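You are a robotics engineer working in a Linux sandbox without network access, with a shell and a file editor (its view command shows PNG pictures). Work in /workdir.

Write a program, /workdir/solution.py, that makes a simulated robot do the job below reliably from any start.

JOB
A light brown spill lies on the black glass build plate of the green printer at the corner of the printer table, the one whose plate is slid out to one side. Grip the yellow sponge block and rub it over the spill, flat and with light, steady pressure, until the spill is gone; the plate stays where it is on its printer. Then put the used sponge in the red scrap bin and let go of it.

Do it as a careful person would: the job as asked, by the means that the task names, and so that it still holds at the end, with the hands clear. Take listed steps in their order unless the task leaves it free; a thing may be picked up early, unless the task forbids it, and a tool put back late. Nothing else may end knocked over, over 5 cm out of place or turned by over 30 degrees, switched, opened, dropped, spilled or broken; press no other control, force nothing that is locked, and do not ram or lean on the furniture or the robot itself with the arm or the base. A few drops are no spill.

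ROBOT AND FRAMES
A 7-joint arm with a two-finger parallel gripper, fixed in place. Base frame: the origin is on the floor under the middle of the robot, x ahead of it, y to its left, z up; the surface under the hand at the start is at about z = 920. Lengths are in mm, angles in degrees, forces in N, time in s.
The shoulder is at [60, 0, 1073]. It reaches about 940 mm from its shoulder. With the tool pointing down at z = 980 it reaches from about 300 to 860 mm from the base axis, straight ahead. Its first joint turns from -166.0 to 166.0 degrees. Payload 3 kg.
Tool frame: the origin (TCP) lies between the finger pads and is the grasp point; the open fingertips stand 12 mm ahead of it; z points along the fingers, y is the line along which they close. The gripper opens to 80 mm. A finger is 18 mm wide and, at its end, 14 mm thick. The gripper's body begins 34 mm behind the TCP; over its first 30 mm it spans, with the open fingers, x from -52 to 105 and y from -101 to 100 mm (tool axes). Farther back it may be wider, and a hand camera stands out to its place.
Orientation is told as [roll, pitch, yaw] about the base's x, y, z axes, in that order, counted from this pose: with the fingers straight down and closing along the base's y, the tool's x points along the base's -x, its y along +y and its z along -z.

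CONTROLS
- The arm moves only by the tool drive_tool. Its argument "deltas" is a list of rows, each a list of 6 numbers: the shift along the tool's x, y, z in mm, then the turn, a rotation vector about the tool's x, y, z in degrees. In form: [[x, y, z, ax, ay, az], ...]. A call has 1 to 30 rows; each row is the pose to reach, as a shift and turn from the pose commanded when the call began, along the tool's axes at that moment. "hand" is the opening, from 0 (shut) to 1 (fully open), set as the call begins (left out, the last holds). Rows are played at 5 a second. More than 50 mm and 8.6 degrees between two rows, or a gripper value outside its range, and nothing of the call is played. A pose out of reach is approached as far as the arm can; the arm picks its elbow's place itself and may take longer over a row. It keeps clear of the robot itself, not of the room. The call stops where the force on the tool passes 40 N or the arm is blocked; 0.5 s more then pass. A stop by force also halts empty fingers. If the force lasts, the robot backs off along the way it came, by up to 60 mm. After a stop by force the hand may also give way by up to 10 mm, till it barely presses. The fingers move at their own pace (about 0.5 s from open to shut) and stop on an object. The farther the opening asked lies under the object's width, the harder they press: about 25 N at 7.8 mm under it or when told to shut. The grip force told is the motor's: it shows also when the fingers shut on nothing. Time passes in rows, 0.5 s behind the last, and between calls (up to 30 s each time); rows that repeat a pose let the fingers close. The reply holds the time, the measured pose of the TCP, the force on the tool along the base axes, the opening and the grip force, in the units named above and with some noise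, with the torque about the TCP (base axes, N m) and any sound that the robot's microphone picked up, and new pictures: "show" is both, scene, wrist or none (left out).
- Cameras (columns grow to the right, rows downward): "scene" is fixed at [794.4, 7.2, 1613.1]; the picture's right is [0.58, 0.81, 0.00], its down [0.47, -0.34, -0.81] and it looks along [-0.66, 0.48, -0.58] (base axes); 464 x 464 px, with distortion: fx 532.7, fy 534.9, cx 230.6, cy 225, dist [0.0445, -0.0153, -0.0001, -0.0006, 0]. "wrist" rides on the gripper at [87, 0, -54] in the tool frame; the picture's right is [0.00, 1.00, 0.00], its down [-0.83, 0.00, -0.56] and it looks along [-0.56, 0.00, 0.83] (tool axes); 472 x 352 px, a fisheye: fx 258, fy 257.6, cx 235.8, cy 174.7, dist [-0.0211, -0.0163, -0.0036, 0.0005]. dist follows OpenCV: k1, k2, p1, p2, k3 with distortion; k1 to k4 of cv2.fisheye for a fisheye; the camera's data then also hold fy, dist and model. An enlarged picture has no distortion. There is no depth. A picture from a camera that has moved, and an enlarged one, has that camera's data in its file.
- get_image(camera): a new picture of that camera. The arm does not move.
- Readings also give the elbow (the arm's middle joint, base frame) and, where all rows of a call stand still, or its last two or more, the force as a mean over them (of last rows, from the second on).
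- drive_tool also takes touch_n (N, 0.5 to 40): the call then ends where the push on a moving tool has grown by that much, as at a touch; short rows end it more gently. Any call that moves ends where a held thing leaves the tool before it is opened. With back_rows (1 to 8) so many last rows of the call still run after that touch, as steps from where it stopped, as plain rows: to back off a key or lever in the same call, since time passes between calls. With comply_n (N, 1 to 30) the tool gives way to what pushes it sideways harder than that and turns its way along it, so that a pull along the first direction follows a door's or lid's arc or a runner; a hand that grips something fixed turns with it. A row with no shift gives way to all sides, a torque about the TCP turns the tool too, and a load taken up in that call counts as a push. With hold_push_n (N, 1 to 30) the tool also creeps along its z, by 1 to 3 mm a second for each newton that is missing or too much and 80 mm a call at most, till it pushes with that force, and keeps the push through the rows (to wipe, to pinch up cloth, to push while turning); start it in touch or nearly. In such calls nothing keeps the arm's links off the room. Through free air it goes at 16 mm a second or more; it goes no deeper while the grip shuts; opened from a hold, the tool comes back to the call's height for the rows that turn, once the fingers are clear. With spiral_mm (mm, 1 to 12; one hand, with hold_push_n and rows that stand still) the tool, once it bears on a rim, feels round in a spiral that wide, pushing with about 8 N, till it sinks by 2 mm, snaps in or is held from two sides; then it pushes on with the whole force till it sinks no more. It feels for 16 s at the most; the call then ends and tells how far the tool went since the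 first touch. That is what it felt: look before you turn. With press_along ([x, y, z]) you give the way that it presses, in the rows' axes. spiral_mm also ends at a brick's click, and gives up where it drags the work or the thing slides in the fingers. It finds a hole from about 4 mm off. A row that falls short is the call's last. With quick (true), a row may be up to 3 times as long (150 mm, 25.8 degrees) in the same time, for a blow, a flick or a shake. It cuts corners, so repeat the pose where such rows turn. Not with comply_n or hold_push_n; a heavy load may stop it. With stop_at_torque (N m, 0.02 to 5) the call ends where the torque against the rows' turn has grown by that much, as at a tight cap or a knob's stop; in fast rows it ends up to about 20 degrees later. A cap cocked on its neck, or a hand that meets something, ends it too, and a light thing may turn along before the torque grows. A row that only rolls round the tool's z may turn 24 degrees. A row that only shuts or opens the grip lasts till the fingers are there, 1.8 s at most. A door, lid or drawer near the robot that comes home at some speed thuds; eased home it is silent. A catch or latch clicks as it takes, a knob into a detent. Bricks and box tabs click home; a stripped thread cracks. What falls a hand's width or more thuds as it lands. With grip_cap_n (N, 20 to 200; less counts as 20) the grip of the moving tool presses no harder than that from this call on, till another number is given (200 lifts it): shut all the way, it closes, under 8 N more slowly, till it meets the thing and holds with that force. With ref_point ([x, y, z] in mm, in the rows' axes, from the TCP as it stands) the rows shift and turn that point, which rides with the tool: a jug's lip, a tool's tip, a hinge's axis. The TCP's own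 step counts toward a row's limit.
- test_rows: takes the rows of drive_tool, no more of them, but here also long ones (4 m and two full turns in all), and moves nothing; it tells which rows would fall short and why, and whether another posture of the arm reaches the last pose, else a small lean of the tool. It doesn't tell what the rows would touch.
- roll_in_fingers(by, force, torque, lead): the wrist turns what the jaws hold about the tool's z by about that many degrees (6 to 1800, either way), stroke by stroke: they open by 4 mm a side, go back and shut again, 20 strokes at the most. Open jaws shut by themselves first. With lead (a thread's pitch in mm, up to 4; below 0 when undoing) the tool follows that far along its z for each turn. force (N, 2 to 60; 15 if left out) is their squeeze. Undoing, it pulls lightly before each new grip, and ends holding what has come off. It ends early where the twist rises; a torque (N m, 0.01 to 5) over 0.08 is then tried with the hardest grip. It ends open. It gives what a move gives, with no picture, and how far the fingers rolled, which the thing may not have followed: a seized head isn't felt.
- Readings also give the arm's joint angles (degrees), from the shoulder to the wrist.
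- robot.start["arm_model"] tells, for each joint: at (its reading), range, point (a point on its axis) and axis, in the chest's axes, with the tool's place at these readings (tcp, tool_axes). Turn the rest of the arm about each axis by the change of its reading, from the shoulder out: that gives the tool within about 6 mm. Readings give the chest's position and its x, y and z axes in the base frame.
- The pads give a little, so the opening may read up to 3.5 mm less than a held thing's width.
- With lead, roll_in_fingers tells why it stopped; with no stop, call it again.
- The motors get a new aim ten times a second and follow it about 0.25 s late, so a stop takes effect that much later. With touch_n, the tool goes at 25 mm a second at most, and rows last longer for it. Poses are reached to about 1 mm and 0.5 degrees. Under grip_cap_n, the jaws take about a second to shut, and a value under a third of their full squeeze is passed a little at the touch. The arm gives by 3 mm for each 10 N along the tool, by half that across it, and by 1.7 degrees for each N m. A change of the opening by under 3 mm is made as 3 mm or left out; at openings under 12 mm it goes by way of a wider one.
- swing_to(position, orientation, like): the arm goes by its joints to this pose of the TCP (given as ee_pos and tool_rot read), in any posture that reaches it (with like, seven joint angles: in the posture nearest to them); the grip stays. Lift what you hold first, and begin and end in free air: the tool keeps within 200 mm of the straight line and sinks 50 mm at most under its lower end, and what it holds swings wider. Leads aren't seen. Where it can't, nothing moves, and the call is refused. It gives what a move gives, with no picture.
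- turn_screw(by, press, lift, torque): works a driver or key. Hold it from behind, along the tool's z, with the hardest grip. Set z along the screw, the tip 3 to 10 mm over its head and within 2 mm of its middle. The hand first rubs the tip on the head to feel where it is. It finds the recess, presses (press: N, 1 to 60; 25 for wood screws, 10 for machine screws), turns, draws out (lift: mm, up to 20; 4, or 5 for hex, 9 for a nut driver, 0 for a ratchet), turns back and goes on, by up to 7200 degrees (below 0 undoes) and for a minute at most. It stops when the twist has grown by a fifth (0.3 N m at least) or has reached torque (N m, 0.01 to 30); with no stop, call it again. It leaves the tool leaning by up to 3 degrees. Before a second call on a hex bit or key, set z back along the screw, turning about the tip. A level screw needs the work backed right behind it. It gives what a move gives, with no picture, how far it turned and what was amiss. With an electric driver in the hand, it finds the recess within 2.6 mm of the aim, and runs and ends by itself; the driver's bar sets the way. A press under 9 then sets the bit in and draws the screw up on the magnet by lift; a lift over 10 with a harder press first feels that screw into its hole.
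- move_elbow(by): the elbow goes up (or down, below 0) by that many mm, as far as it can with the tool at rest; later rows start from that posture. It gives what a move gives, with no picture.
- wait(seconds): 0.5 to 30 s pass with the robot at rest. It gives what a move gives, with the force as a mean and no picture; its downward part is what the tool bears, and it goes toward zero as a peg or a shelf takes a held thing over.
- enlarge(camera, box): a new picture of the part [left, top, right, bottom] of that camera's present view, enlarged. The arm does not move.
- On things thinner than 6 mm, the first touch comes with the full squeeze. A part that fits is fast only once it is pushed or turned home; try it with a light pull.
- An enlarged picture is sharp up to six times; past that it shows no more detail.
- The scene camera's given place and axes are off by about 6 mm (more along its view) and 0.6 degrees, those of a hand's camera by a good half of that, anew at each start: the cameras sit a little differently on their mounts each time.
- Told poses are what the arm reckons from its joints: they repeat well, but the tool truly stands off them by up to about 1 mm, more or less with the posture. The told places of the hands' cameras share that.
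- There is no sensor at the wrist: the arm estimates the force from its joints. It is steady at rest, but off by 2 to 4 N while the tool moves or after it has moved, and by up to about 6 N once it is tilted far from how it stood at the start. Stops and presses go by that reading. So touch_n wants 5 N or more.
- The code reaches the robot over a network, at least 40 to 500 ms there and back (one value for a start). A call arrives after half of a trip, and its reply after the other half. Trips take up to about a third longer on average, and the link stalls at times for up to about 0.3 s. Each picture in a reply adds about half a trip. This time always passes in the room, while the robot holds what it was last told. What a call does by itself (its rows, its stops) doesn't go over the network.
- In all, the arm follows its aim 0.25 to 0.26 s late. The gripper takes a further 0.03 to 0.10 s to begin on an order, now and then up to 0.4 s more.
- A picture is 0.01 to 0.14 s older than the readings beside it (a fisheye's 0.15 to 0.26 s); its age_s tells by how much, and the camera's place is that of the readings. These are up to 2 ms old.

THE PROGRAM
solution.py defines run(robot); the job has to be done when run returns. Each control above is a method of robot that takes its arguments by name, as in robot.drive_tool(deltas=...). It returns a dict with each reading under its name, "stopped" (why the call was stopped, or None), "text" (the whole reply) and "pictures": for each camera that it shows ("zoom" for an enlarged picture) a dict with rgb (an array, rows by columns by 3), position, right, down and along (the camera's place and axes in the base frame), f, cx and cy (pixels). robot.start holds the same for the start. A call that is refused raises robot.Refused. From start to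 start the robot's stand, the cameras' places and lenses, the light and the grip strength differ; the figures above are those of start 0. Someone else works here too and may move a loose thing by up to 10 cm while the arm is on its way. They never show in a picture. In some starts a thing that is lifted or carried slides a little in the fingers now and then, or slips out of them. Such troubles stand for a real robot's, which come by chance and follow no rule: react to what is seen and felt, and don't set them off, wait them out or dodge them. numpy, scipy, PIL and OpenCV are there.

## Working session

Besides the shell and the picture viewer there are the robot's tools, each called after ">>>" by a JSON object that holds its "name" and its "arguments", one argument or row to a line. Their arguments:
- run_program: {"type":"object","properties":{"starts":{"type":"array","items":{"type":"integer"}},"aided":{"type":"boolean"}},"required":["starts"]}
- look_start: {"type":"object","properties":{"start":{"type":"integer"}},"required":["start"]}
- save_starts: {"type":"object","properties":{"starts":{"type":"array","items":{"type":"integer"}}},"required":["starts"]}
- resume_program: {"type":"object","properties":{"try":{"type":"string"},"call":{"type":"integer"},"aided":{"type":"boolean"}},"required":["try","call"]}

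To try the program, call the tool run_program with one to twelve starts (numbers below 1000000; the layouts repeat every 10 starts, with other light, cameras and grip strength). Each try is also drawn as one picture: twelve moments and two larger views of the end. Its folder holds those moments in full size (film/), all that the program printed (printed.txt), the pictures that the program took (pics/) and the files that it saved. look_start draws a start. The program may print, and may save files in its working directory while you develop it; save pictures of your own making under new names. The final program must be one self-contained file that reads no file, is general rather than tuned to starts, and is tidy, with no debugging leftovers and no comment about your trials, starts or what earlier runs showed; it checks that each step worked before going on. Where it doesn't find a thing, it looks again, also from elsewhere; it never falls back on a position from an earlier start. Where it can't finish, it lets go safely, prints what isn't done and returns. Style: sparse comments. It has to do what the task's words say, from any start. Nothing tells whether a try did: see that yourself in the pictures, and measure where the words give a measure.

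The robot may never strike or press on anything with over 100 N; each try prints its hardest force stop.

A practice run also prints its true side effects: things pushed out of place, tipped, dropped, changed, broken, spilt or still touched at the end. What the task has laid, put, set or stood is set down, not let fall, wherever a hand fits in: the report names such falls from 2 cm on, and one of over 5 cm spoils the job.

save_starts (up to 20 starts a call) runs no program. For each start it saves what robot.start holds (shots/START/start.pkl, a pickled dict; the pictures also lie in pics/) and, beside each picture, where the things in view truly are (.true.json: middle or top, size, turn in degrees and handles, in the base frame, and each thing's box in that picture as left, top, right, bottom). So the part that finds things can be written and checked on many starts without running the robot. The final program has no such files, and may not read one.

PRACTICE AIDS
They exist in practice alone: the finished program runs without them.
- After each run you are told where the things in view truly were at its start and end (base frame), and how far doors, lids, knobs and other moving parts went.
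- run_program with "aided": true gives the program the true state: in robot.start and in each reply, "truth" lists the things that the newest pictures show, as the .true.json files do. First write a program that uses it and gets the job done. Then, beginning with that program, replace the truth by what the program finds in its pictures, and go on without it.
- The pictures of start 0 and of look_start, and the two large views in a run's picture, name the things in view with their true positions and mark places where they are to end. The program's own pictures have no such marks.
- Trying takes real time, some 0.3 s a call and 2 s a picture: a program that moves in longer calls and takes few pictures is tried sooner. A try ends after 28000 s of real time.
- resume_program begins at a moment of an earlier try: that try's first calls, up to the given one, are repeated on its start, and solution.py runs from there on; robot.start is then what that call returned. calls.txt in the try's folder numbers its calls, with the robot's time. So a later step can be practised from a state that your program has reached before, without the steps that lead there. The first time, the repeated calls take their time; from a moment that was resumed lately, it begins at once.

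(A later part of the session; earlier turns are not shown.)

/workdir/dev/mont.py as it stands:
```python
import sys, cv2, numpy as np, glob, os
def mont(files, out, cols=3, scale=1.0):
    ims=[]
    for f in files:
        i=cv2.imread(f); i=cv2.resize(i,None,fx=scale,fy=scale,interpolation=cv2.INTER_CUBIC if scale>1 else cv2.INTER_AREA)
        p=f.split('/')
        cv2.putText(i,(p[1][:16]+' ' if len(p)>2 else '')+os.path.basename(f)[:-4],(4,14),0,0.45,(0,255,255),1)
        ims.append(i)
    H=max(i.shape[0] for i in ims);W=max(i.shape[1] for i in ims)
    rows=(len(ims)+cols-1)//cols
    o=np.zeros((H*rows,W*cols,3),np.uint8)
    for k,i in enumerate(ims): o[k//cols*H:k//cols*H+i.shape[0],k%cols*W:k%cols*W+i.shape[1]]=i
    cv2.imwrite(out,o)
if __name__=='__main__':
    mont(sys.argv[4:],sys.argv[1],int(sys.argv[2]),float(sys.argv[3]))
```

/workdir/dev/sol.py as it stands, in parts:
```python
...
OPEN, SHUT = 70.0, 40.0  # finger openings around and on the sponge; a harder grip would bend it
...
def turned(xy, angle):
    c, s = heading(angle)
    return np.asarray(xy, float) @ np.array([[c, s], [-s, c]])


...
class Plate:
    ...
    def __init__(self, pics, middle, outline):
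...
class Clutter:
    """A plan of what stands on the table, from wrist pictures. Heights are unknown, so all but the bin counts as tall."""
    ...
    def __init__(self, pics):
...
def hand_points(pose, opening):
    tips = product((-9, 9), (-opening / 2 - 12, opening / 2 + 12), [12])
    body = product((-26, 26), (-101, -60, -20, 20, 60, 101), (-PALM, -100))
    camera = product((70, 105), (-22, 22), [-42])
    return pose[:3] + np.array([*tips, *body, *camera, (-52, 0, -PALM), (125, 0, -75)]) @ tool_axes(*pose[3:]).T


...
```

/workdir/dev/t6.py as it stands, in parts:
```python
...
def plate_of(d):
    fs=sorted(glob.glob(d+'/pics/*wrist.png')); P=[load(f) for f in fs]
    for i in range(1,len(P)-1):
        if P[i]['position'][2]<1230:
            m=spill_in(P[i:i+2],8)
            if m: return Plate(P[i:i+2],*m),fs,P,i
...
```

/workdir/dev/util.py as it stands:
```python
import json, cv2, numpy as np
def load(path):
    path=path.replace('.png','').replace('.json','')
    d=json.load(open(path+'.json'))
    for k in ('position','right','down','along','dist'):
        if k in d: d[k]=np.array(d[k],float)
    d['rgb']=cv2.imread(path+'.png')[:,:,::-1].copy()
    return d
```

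View /workdir/runs/018_start4/film.png

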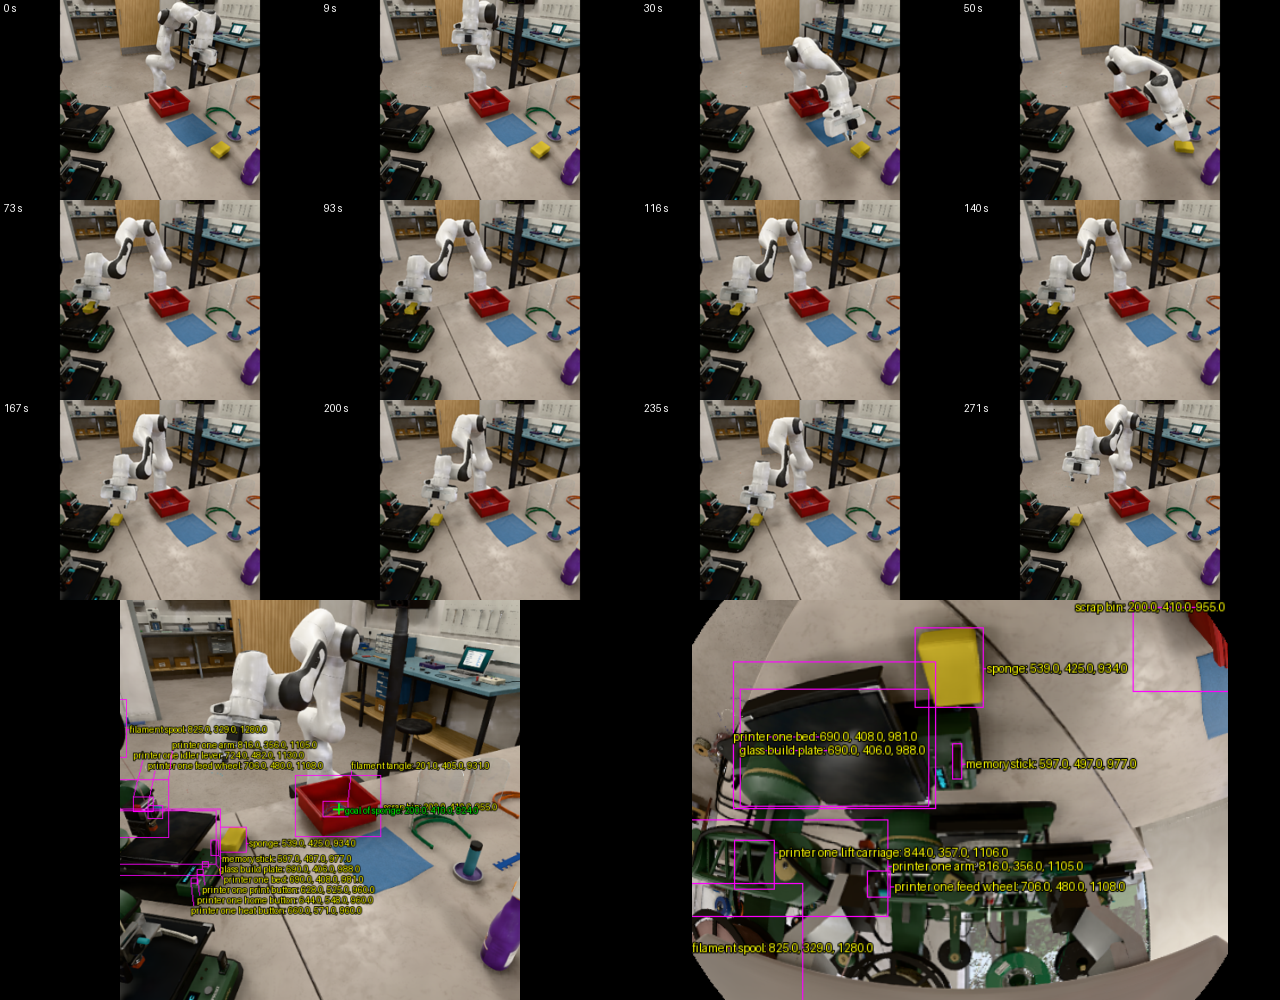

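```bash
cd /workdir/runs; for s in 4 6; do echo == $s; sed -n '/INJECT/,$p' 018_start$s/log.txt | grep -v "pic " | cut -c1-130 | head -34; done; ls 018_start4/pics | tail -70 | grep png | tr '\n' ' '
```

```text
== 4
INJECT tobin
4 to [514.8, 429.6, 1080.1, 58.6, 23.0] off [-0.2, -0.2, 0.6, 0.2, 0.1] Fz -1.4 {'hand': 0.8} 
2 to [514.6, 429.4, 1080.7, 58.8, 23.1] off [0.0, 0.1, 0.1, 0.2, 0.0] Fz -2.2 {'hand': 0.5} 
3 to [514.6, 429.5, 1080.8, 59.0, 23.1] off [0.0, 0.0, 0.0, 0.0, 0.0] Fz -2.2 {'hand': 0.925} 
3 to [512.4, 427.4, 1115.8, 59.0, 23.1] off [0.3, -0.4, -0.2, -0.3, 0.0] Fz -1.8  
2 to [501.5, 416.4, 1149.8, 58.7, 23.1] off [0.2, 0.4, -0.1, 0.2, 0.0] Fz -1.7  
8 to [208.0, 441.2, 1150.0, 71.5, 0.0] off [-0.4, 0.9, 0.8, -0.1, 0.1] Fz -1.8  
7 to [456.4, 374.6, 1150.0, 43.4, 8.0] off [1.0, -0.9, -0.1, -0.2, -0.1] Fz -0.2  
PLAN wipe 48 sponge [536.5 424.6] 56.8 920.0 0.92
9 to [517.3, 405.8, 1012.0, 56.8, 30.0] off [-1.7, 1.4, 0.4, 0.1, 0.0] Fz -1.0 {'hand': 0.875} 
10 to [535.8, 419.1, 942.0, 56.8, 30.0] off [-4.0, -3.7, 42.6, 0.3, 0.2] Fz 1.0 {'touch_n': 10} stopped in row 6: the force on the
3 to [529.5, 413.4, 1019.6, 57.1, 30.2] off [1.9, -0.1, -1.2, -0.1, -0.4] Fz -1.9  
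5 to [487.3, 374.6, 1148.8, 57.0, 29.8] off [-1.0, -0.7, 0.4, -0.1, 0.1] Fz -1.9  
4 to [476.7, 371.4, 1150.0, 41.7, 8.0] off [1.4, 0.2, 0.0, -0.3, 0.2] Fz -0.9  
PLAN wipe 48 sponge [536.9 424.5] 57.7 920.0 0.93
9 to [520.4, 409.9, 1012.0, 49.7, 30.0] off [-1.2, 0.2, 1.1, 0.4, -0.1] Fz -1.0 {'hand': 0.875} 
10 to [538.2, 423.4, 942.0, 49.7, 30.0] off [-3.4, -2.5, 39.4, -0.3, -0.2] Fz 0.2 {'touch_n': 10} stopped in row 6: the force on t
3 to [532.6, 418.9, 1016.4, 49.4, 29.8] off [0.5, -1.0, -0.5, 0.1, 0.1] Fz -2.0  
5 to [488.0, 378.1, 1149.5, 49.5, 29.9] off [-0.4, -0.1, 0.1, 0.1, 0.2] Fz -1.5  
4 to [477.1, 371.3, 1150.0, 41.7, 8.0] off [-0.2, -0.1, -0.1, -0.1, 0.1] Fz -1.6  
PLAN wipe 48 sponge [536.7 424.4] 57.5 920.0 0.92
9 to [520.3, 409.8, 1012.0, 49.5, 30.0] off [0.0, 0.5, -0.5, -0.1, -0.2] Fz -1.5 {'hand': 0.875} 
10 to [538.0, 423.3, 942.0, 49.5, 30.0] off [-3.4, -2.7, 39.1, 0.1, -0.1] Fz 2.1 {'touch_n': 10} stopped in row 7: the force on th
3 to [532.4, 418.6, 1016.1, 49.6, 29.9] off [0.8, -0.4, -1.0, 0.1, 0.3] Fz -2.3  
5 to [488.1, 378.3, 1149.0, 49.7, 30.2] off [0.5, -0.8, 0.6, -0.0, 0.1] Fz -1.3  
4 to [477.0, 371.2, 1150.0, 41.7, 8.0] off [-0.2, 0.5, 0.1, -0.3, -0.1] Fz -0.9  
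PLAN wipe 48 sponge [537.  424.3] 57.3 920.0 0.92
9 to [520.6, 409.7, 1012.0, 49.3, 30.0] off [-0.9, 0.4, -0.4, 0.2, -0.2] Fz 0.1 {'hand': 0.875} 
10 to [538.0, 423.5, 942.0, 49.3, 30.0] off [-2.8, -2.0, 38.9, 0.2, -0.1] Fz -1.2 {'touch_n': 10} stopped in row 7: the force on t
3 to [533.0, 419.5, 1015.9, 49.5, 29.9] off [-0.1, -1.0, -0.8, -0.4, 0.4] Fz -0.4  
5 to [487.7, 378.5, 1149.2, 49.1, 30.3] off [1.3, -0.1, 1.0, 0.1, 0.0] Fz -2.3  
4 to [477.3, 371.1, 1150.0, 41.7, 8.0] off [0.5, -0.1, -0.5, 0.1, -0.1] Fz -1.1  
PLAN wipe 48 sponge [537.4 424.5] 57.2 920.0 0.91
9 to [520.9, 409.9, 1012.0, 49.2, 30.0] off [-0.7, 0.2, 0.8, -0.4, 0.0] Fz 0.7 {'hand': 0.875} 
== 6
INJECT nearbin
4 to [341.5, 525.7, 1075.4, 67.6, 19.6] off [-0.0, -0.0, -0.1, 0.0, 0.2] Fz -0.5 {'hand': 0.8} 
2 to [341.5, 525.7, 1075.3, 67.6, 19.8] off [0.0, 0.1, 0.1, 0.2, -0.3] Fz -0.7 {'hand': 0.5} 
3 to [341.5, 525.8, 1075.4, 67.8, 19.5] off [0.0, -0.1, 0.0, 0.0, 0.0] Fz -0.7 {'hand': 0.925} 
3 to [340.1, 523.1, 1110.4, 67.8, 19.5] off [0.1, 0.0, 0.3, -0.3, 0.3] Fz -0.5  
2 to [331.8, 507.4, 1150.3, 67.5, 19.8] off [0.4, 0.3, -0.6, 0.2, 0.1] Fz -0.7  
6 to [100.4, 491.2, 1150.0, 85.3, 0.0] off [-0.7, -0.5, 0.4, 0.1, -0.0] Fz -1.0  
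6 to [303.7, 455.3, 1150.0, 61.8, 8.0] off [0.3, -0.6, -0.5, -0.1, -0.2] Fz 0.5  
1 to [302.6, 452.1, 1150.0, 61.7, 7.8] off [0.0, 0.6, 0.0, 0.0, 0.1] Fz 0.2  
2 to [359.0, 445.6, 1150.0, 56.1, 4.0] off [-0.4, -0.2, 0.2, 0.2, -0.1] Fz 0.3  
PLAN wipe 75 sponge [381.8 477.9] 60.6 920.0 0.94
9 to [369.5, 459.6, 1012.0, 60.6, 30.0] off [0.8, -0.1, 0.8, -0.0, -0.3] Fz 0.8 {'hand': 0.875} 
10 to [381.2, 478.2, 942.0, 60.6, 30.0] off [-0.3, -2.3, 7.8, 0.2, 0.1] Fz 1.5 {'touch_n': 10} stopped in row 10: the force on the
3 to [379.2, 473.4, 984.8, 60.8, 30.1] off [0.3, 1.7, -0.4, -0.2, 0.3] Fz 0.1  
7 to [338.0, 413.4, 1149.6, 60.6, 30.4] off [0.5, -0.6, 1.0, -0.4, -0.2] Fz -0.8  
4 to [359.5, 444.7, 1150.0, 56.0, 4.0] off [-0.5, 0.2, 0.4, 0.3, 0.0] Fz -0.2  
PLAN wipe 75 sponge [381.3 477.7] 60.9 920.0 0.94
9 to [369.0, 459.4, 1012.0, 60.9, 30.0] off [0.3, -0.2, -0.9, 0.2, 0.0] Fz 0.2 {'hand': 0.875} 
10 to [381.1, 477.8, 942.0, 60.9, 30.0] off [-0.2, -1.1, 8.4, 0.2, 0.0] Fz 0.6 {'touch_n': 10} stopped in row 10: the force on the
3 to [379.2, 474.2, 985.4, 61.1, 30.0] off [1.1, 0.4, -0.3, -0.4, -0.2] Fz -0.2  
7 to [338.9, 413.2, 1149.7, 60.7, 29.8] off [-0.4, -0.6, -0.4, 0.1, 0.3] Fz 0.0  
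4 to [359.0, 444.5, 1150.0, 56.1, 4.0] off [-0.2, -0.7, 0.7, -0.1, 0.0] Fz -0.3  
PLAN wipe 75 sponge [381.5 477.9] 60.8 920.0 0.95
9 to [369.2, 459.7, 1012.0, 60.8, 30.0] off [-0.9, 0.9, -0.8, -0.0, -0.1] Fz 0.8 {'hand': 0.875} 
10 to [381.0, 478.2, 942.0, 60.8, 30.0] off [0.7, -1.9, 7.4, 0.1, 0.3] Fz 4.2 {'touch_n': 10} stopped in row 10: the force on the 
3 to [380.0, 473.8, 984.4, 60.9, 30.3] off [0.3, 1.2, -1.3, 0.1, -0.1] Fz 0.5  
7 to [338.6, 413.2, 1148.7, 61.0, 30.2] off [0.3, -0.1, -0.3, -0.1, -0.2] Fz -0.6  
4 to [359.2, 444.7, 1150.0, 56.1, 4.0] off [0.3, 0.7, 0.9, -0.4, 0.1] Fz 0.3  
PLAN wipe 75 sponge [381.2 478. ] 61.0 920.0 0.94
9 to [368.9, 459.8, 1012.0, 61.0, 30.0] off [-0.4, -0.2, 0.7, 0.1, -0.1] Fz 0.9 {'hand': 0.875} 
10 to [381.4, 477.9, 942.0, 61.0, 30.0] off [0.1, -1.5, 7.5, 0.4, 0.2] Fz 1.6 {'touch_n': 10} stopped in row 10: the force on the 
3 to [379.8, 473.9, 984.5, 61.4, 30.2] off [0.4, -0.0, -0.4, 0.0, 0.1] Fz -0.4  
7 to [338.5, 412.2, 1149.6, 61.4, 30.3] off [-0.3, 0.1, 1.1, 0.0, 0.0] Fz -0.6  
4 to [358.9, 444.8, 1150.0, 56.1, 4.0] off [0.4, 1.3, -0.3, -0.3, -0.3] Fz 0.5  
049_wrist.png 052_wrist.png 054_wrist.png 056_wrist.png 058_wrist.png 061_wrist.png 063_wrist.png 065_wrist.png 067_wrist.png 070_wrist.png 089_wrist.png 092_wrist.png 096_wrist.png 097_wrist.png 103_wrist.png 105_wrist.png 108_wrist.png 113_wrist.png 116_wrist.png 121_wrist.png 124_wrist.png 129_wrist.png 132_wrist.png 137_wrist.png 140_wrist.png 145_wrist.png 147_wrist.png 153_wrist.png 155_wrist.png 161_wrist.png 163_wrist.png 169_wrist.png 171_wrist.png 176_wrist.png 179_wrist.png 
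```

```bash
cd /workdir/dev; ls; sed -n 1,40p t6.py; head -30 ../runs/018_start6/calls.txt | cut -c1-150; ls ../runs/018_start6/pics | grep png | tr '\n' ' '; grep -E "PLATE|SHIFT" ../runs/018_start[46]/log.txt
```

```text
build.sh
c1.py
c2.py
c3.py
c4.py
c5.py
c6.py
c7.py
e1.py
e2.py
e3.py
e4.py
e5.py
e6.py
e7.py
e8.py
ecommon.py
fk.py
inject.py
lib.py
log.py
mont.py
p1.bak
p1.py
p12.py
p2.bak
p2.py
p3.bak
p3.py
r1.py
show.sh
sol.py
sum.sh
t1.py
t2.py
t3.py
t4.py
t5.py
t6.py
t7.py
t8.py
t9.py
util.py
import sys, glob, re
sys.path.insert(0,'dev')
from sol import *
from util import load
def plate_of(d):
    fs=sorted(glob.glob(d+'/pics/*wrist.png')); P=[load(f) for f in fs]
    for i in range(1,len(P)-1):
        if P[i]['position'][2]<1230:
            m=spill_in(P[i:i+2],8)
            if m: return Plate(P[i:i+2],*m),fs,P,i
def looks(pl,P):
    return [i for i,p in enumerate(P) if abs(p['position'][2]-pl.z-100)<12 and np.linalg.norm(p['position'][:2]-pl.xy)<150 and held_edge(p) is not None]
if __name__=='__main__':
    rows=[]
    for d in sys.argv[1:]:
        pl,fs,P,i0=plate_of(d); idx=looks(pl,P); ims=[]
        for i in [idx[0],idx[1],idx[2],idx[-2],idx[-1]]:
            p=P[i]; im=np.dstack([pl.flat(p,p['rgb'][:,:,c]) for c in (2,1,0)])[45:215,40:220]
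            im=cv2.resize((255*(im/255)**0.6).astype(np.uint8),None,fx=2,fy=2)
            r=pl.residue(p)
            if 0<len(r)<500: cv2.circle(im,(int(r[:,1].mean()+90)*2,int(r[:,0].mean()+85)*2),22,(0,0,255),1)
            cv2.putText(im,d[-8:]+' '+fs[i][-13:-10]+' '+str(len(r)),(4,14),0,0.5,(0,255,255),1); ims.append(im)
        rows.append(np.hstack(ims))
    cv2.imwrite('/tmp/m1.png',np.vstack(rows))
1 1.2 s drive_tool
2 1.4 s get_image
3 1.7 s get_image
4 5.3 s drive_tool
5 5.5 s get_image
6 5.8 s get_image
7 8.0 s drive_tool
8 8.1 s get_image
9 8.4 s get_image
10 10.3 s drive_tool
11 11.8 s drive_tool
12 11.9 s get_image
13 13.6 s drive_tool
14 13.7 s get_image
15 18.8 s drive_tool
16 19.0 s get_image
17 21.5 s drive_tool
18 21.8 s get_image
19 25.1 s drive_tool
20 25.3 s get_image
21 29.1 s drive_tool
22 34.4 s drive_tool
23 35.7 s drive_tool
24 37.8 s drive_tool
25 39.7 s drive_tool
26 39.9 s get_image
27 43.6 s drive_tool
28 43.8 s get_image
29 47.6 s drive_tool
30 47.8 s get_image
000_scene.png 000_wrist.png 002_wrist.png 003_scene.png 005_wrist.png 006_scene.png 008_wrist.png 009_scene.png 012_wrist.png 015_wrist.png 018_wrist.png 020_wrist.png 023_wrist.png 031_wrist.png 033_wrist.png 036_wrist.png 038_wrist.png 042_wrist.png 046_wrist.png 053_wrist.png 056_wrist.png 058_wrist.png 061_wrist.png 064_wrist.png 067_wrist.png 070_wrist.png 072_wrist.png 075_wrist.png 077_wrist.png 079_wrist.png 081_wrist.png 083_wrist.png 086_wrist.png 088_wrist.png 107_wrist.png 110_wrist.png 114_wrist.png 115_wrist.png 121_wrist.png 123_wrist.png 126_wrist.png 129_wrist.png 134_wrist.png 137_wrist.png 142_wrist.png 145_wrist.png 150_wrist.png 153_wrist.png 158_wrist.png 161_wrist.png 163_wrist.png 165_wrist.png 168_wrist.png 170_scene.png 172_wrist.png 180_wrist.png ../runs/018_start4/log.txt:SHIFT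 [-0.9 -0.1 -9.1] pics 6
../runs/018_start4/log.txt:PLATE [654.4 359.6] 990.7 55.2 spill [-36. -31.  39.  36.] edges [-76. -76.  64.  80.] rub [-10. -45.  13.  50.] lim [-24. -48.  20.  52.]
../runs/018_start6/log.txt:SHIFT [-1.6 -1.5 -3.5] pics 6
../runs/018_start6/log.txt:PLATE [556.7 410.9] 989.7 55.6 spill [-37. -31.  39.  36.] edges [-77. -79.  64.  80.] rub [-11. -45.  13.  50.] lim [-25. -51.  20.  52.]
```

```bash
cd /workdir; cat dev/util.py; python3 dev/mont.py /tmp/m1.png 3 1.0 runs/018_start6/pics/{018,020,123,126,129}_wrist.png runs/018_start4/pics/{121,124,129,132}_wrist.png
```

```text
import json, cv2, numpy as np
def load(path):
    path=path.replace('.png','').replace('.json','')
    d=json.load(open(path+'.json'))
    for k in ('position','right','down','along','dist'):
        if k in d: d[k]=np.array(d[k],float)
    d['rgb']=cv2.imread(path+'.png')[:,:,::-1].copy()
    return d
```

View /tmp/m1.png

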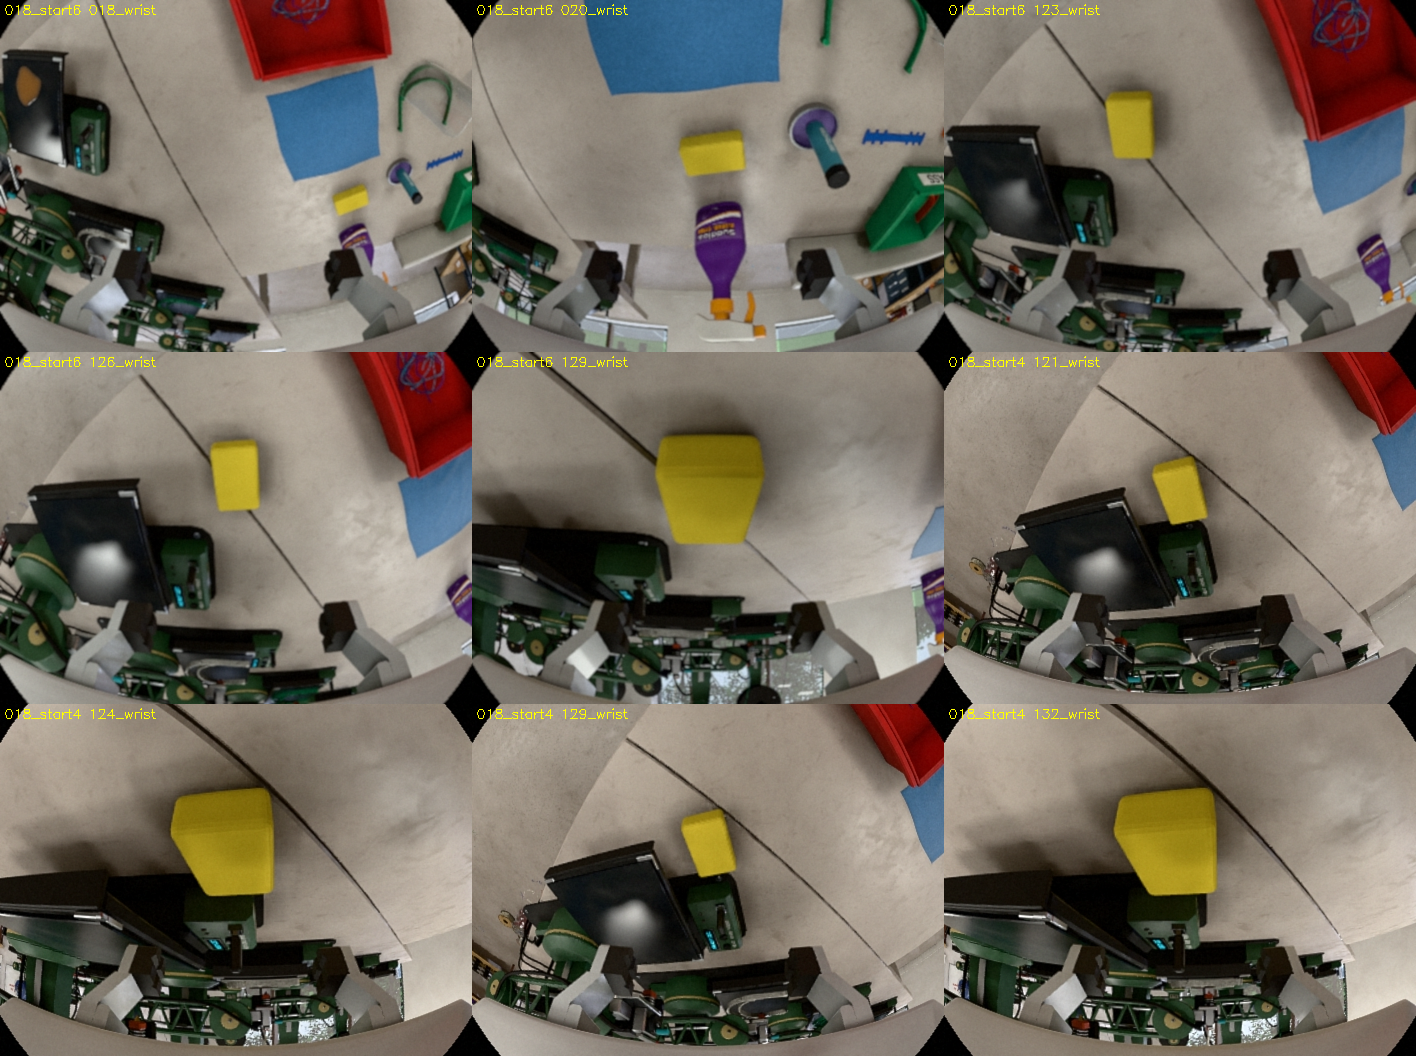

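```bash
cd /workdir; cat > dev/t10.py <<'E'
import sys; sys.path.insert(0,'dev')
from sol import *
from util import load
from t6 import plate_of
rows=[]
for d,ov,loc,pose in (('runs/018_start6','018','126',[381,478,942,60.6,30]),('runs/018_start4','018','121',[536,419,942,56.8,30])):
    pl,*_=plate_of(d)
    pics=[load(f'{d}/pics/{n}_wrist') for n in (ov,loc)]
    c=Clutter(pics) if Clutter.__init__.__code__.co_argcount==2 else Clutter(pics,pl)
    im=np.full((*c.to_any.shape,3),255,np.uint8); im[c.to_any==0]=(0,0,200); im[c.to_tall==0]=(60,60,60)
    S=4; im=cv2.resize(im,None,fx=S,fy=S,interpolation=0)
    px=lambda xy: tuple(int(v) for v in ((np.array(xy[:2])[::-1]+c.HALF)/c.PITCH*S+S/2))
    e=pl.edges
    q=[pl.xy+turned(p,pl.yaw) for p in ((e[0,0],e[0,1]),(e[0,0],e[1,1]),(150,e[1,1]),(150,e[0,1]))]
    cv2.polylines(im,[np.array([px(p) for p in q])],True,(0,200,0),2)
    for p in hand_points(np.array(pose,float),OPEN): cv2.circle(im,px(p),2,(255,0,0),-1)
    a,b=px((-250,200)),px((850,1050))
    rows.append(im[a[1]:b[1],a[0]:b[0]])
cv2.imwrite('/tmp/m1.png',np.hstack(rows))
E
python3 dev/t10.py
```

```text
(no output)
```

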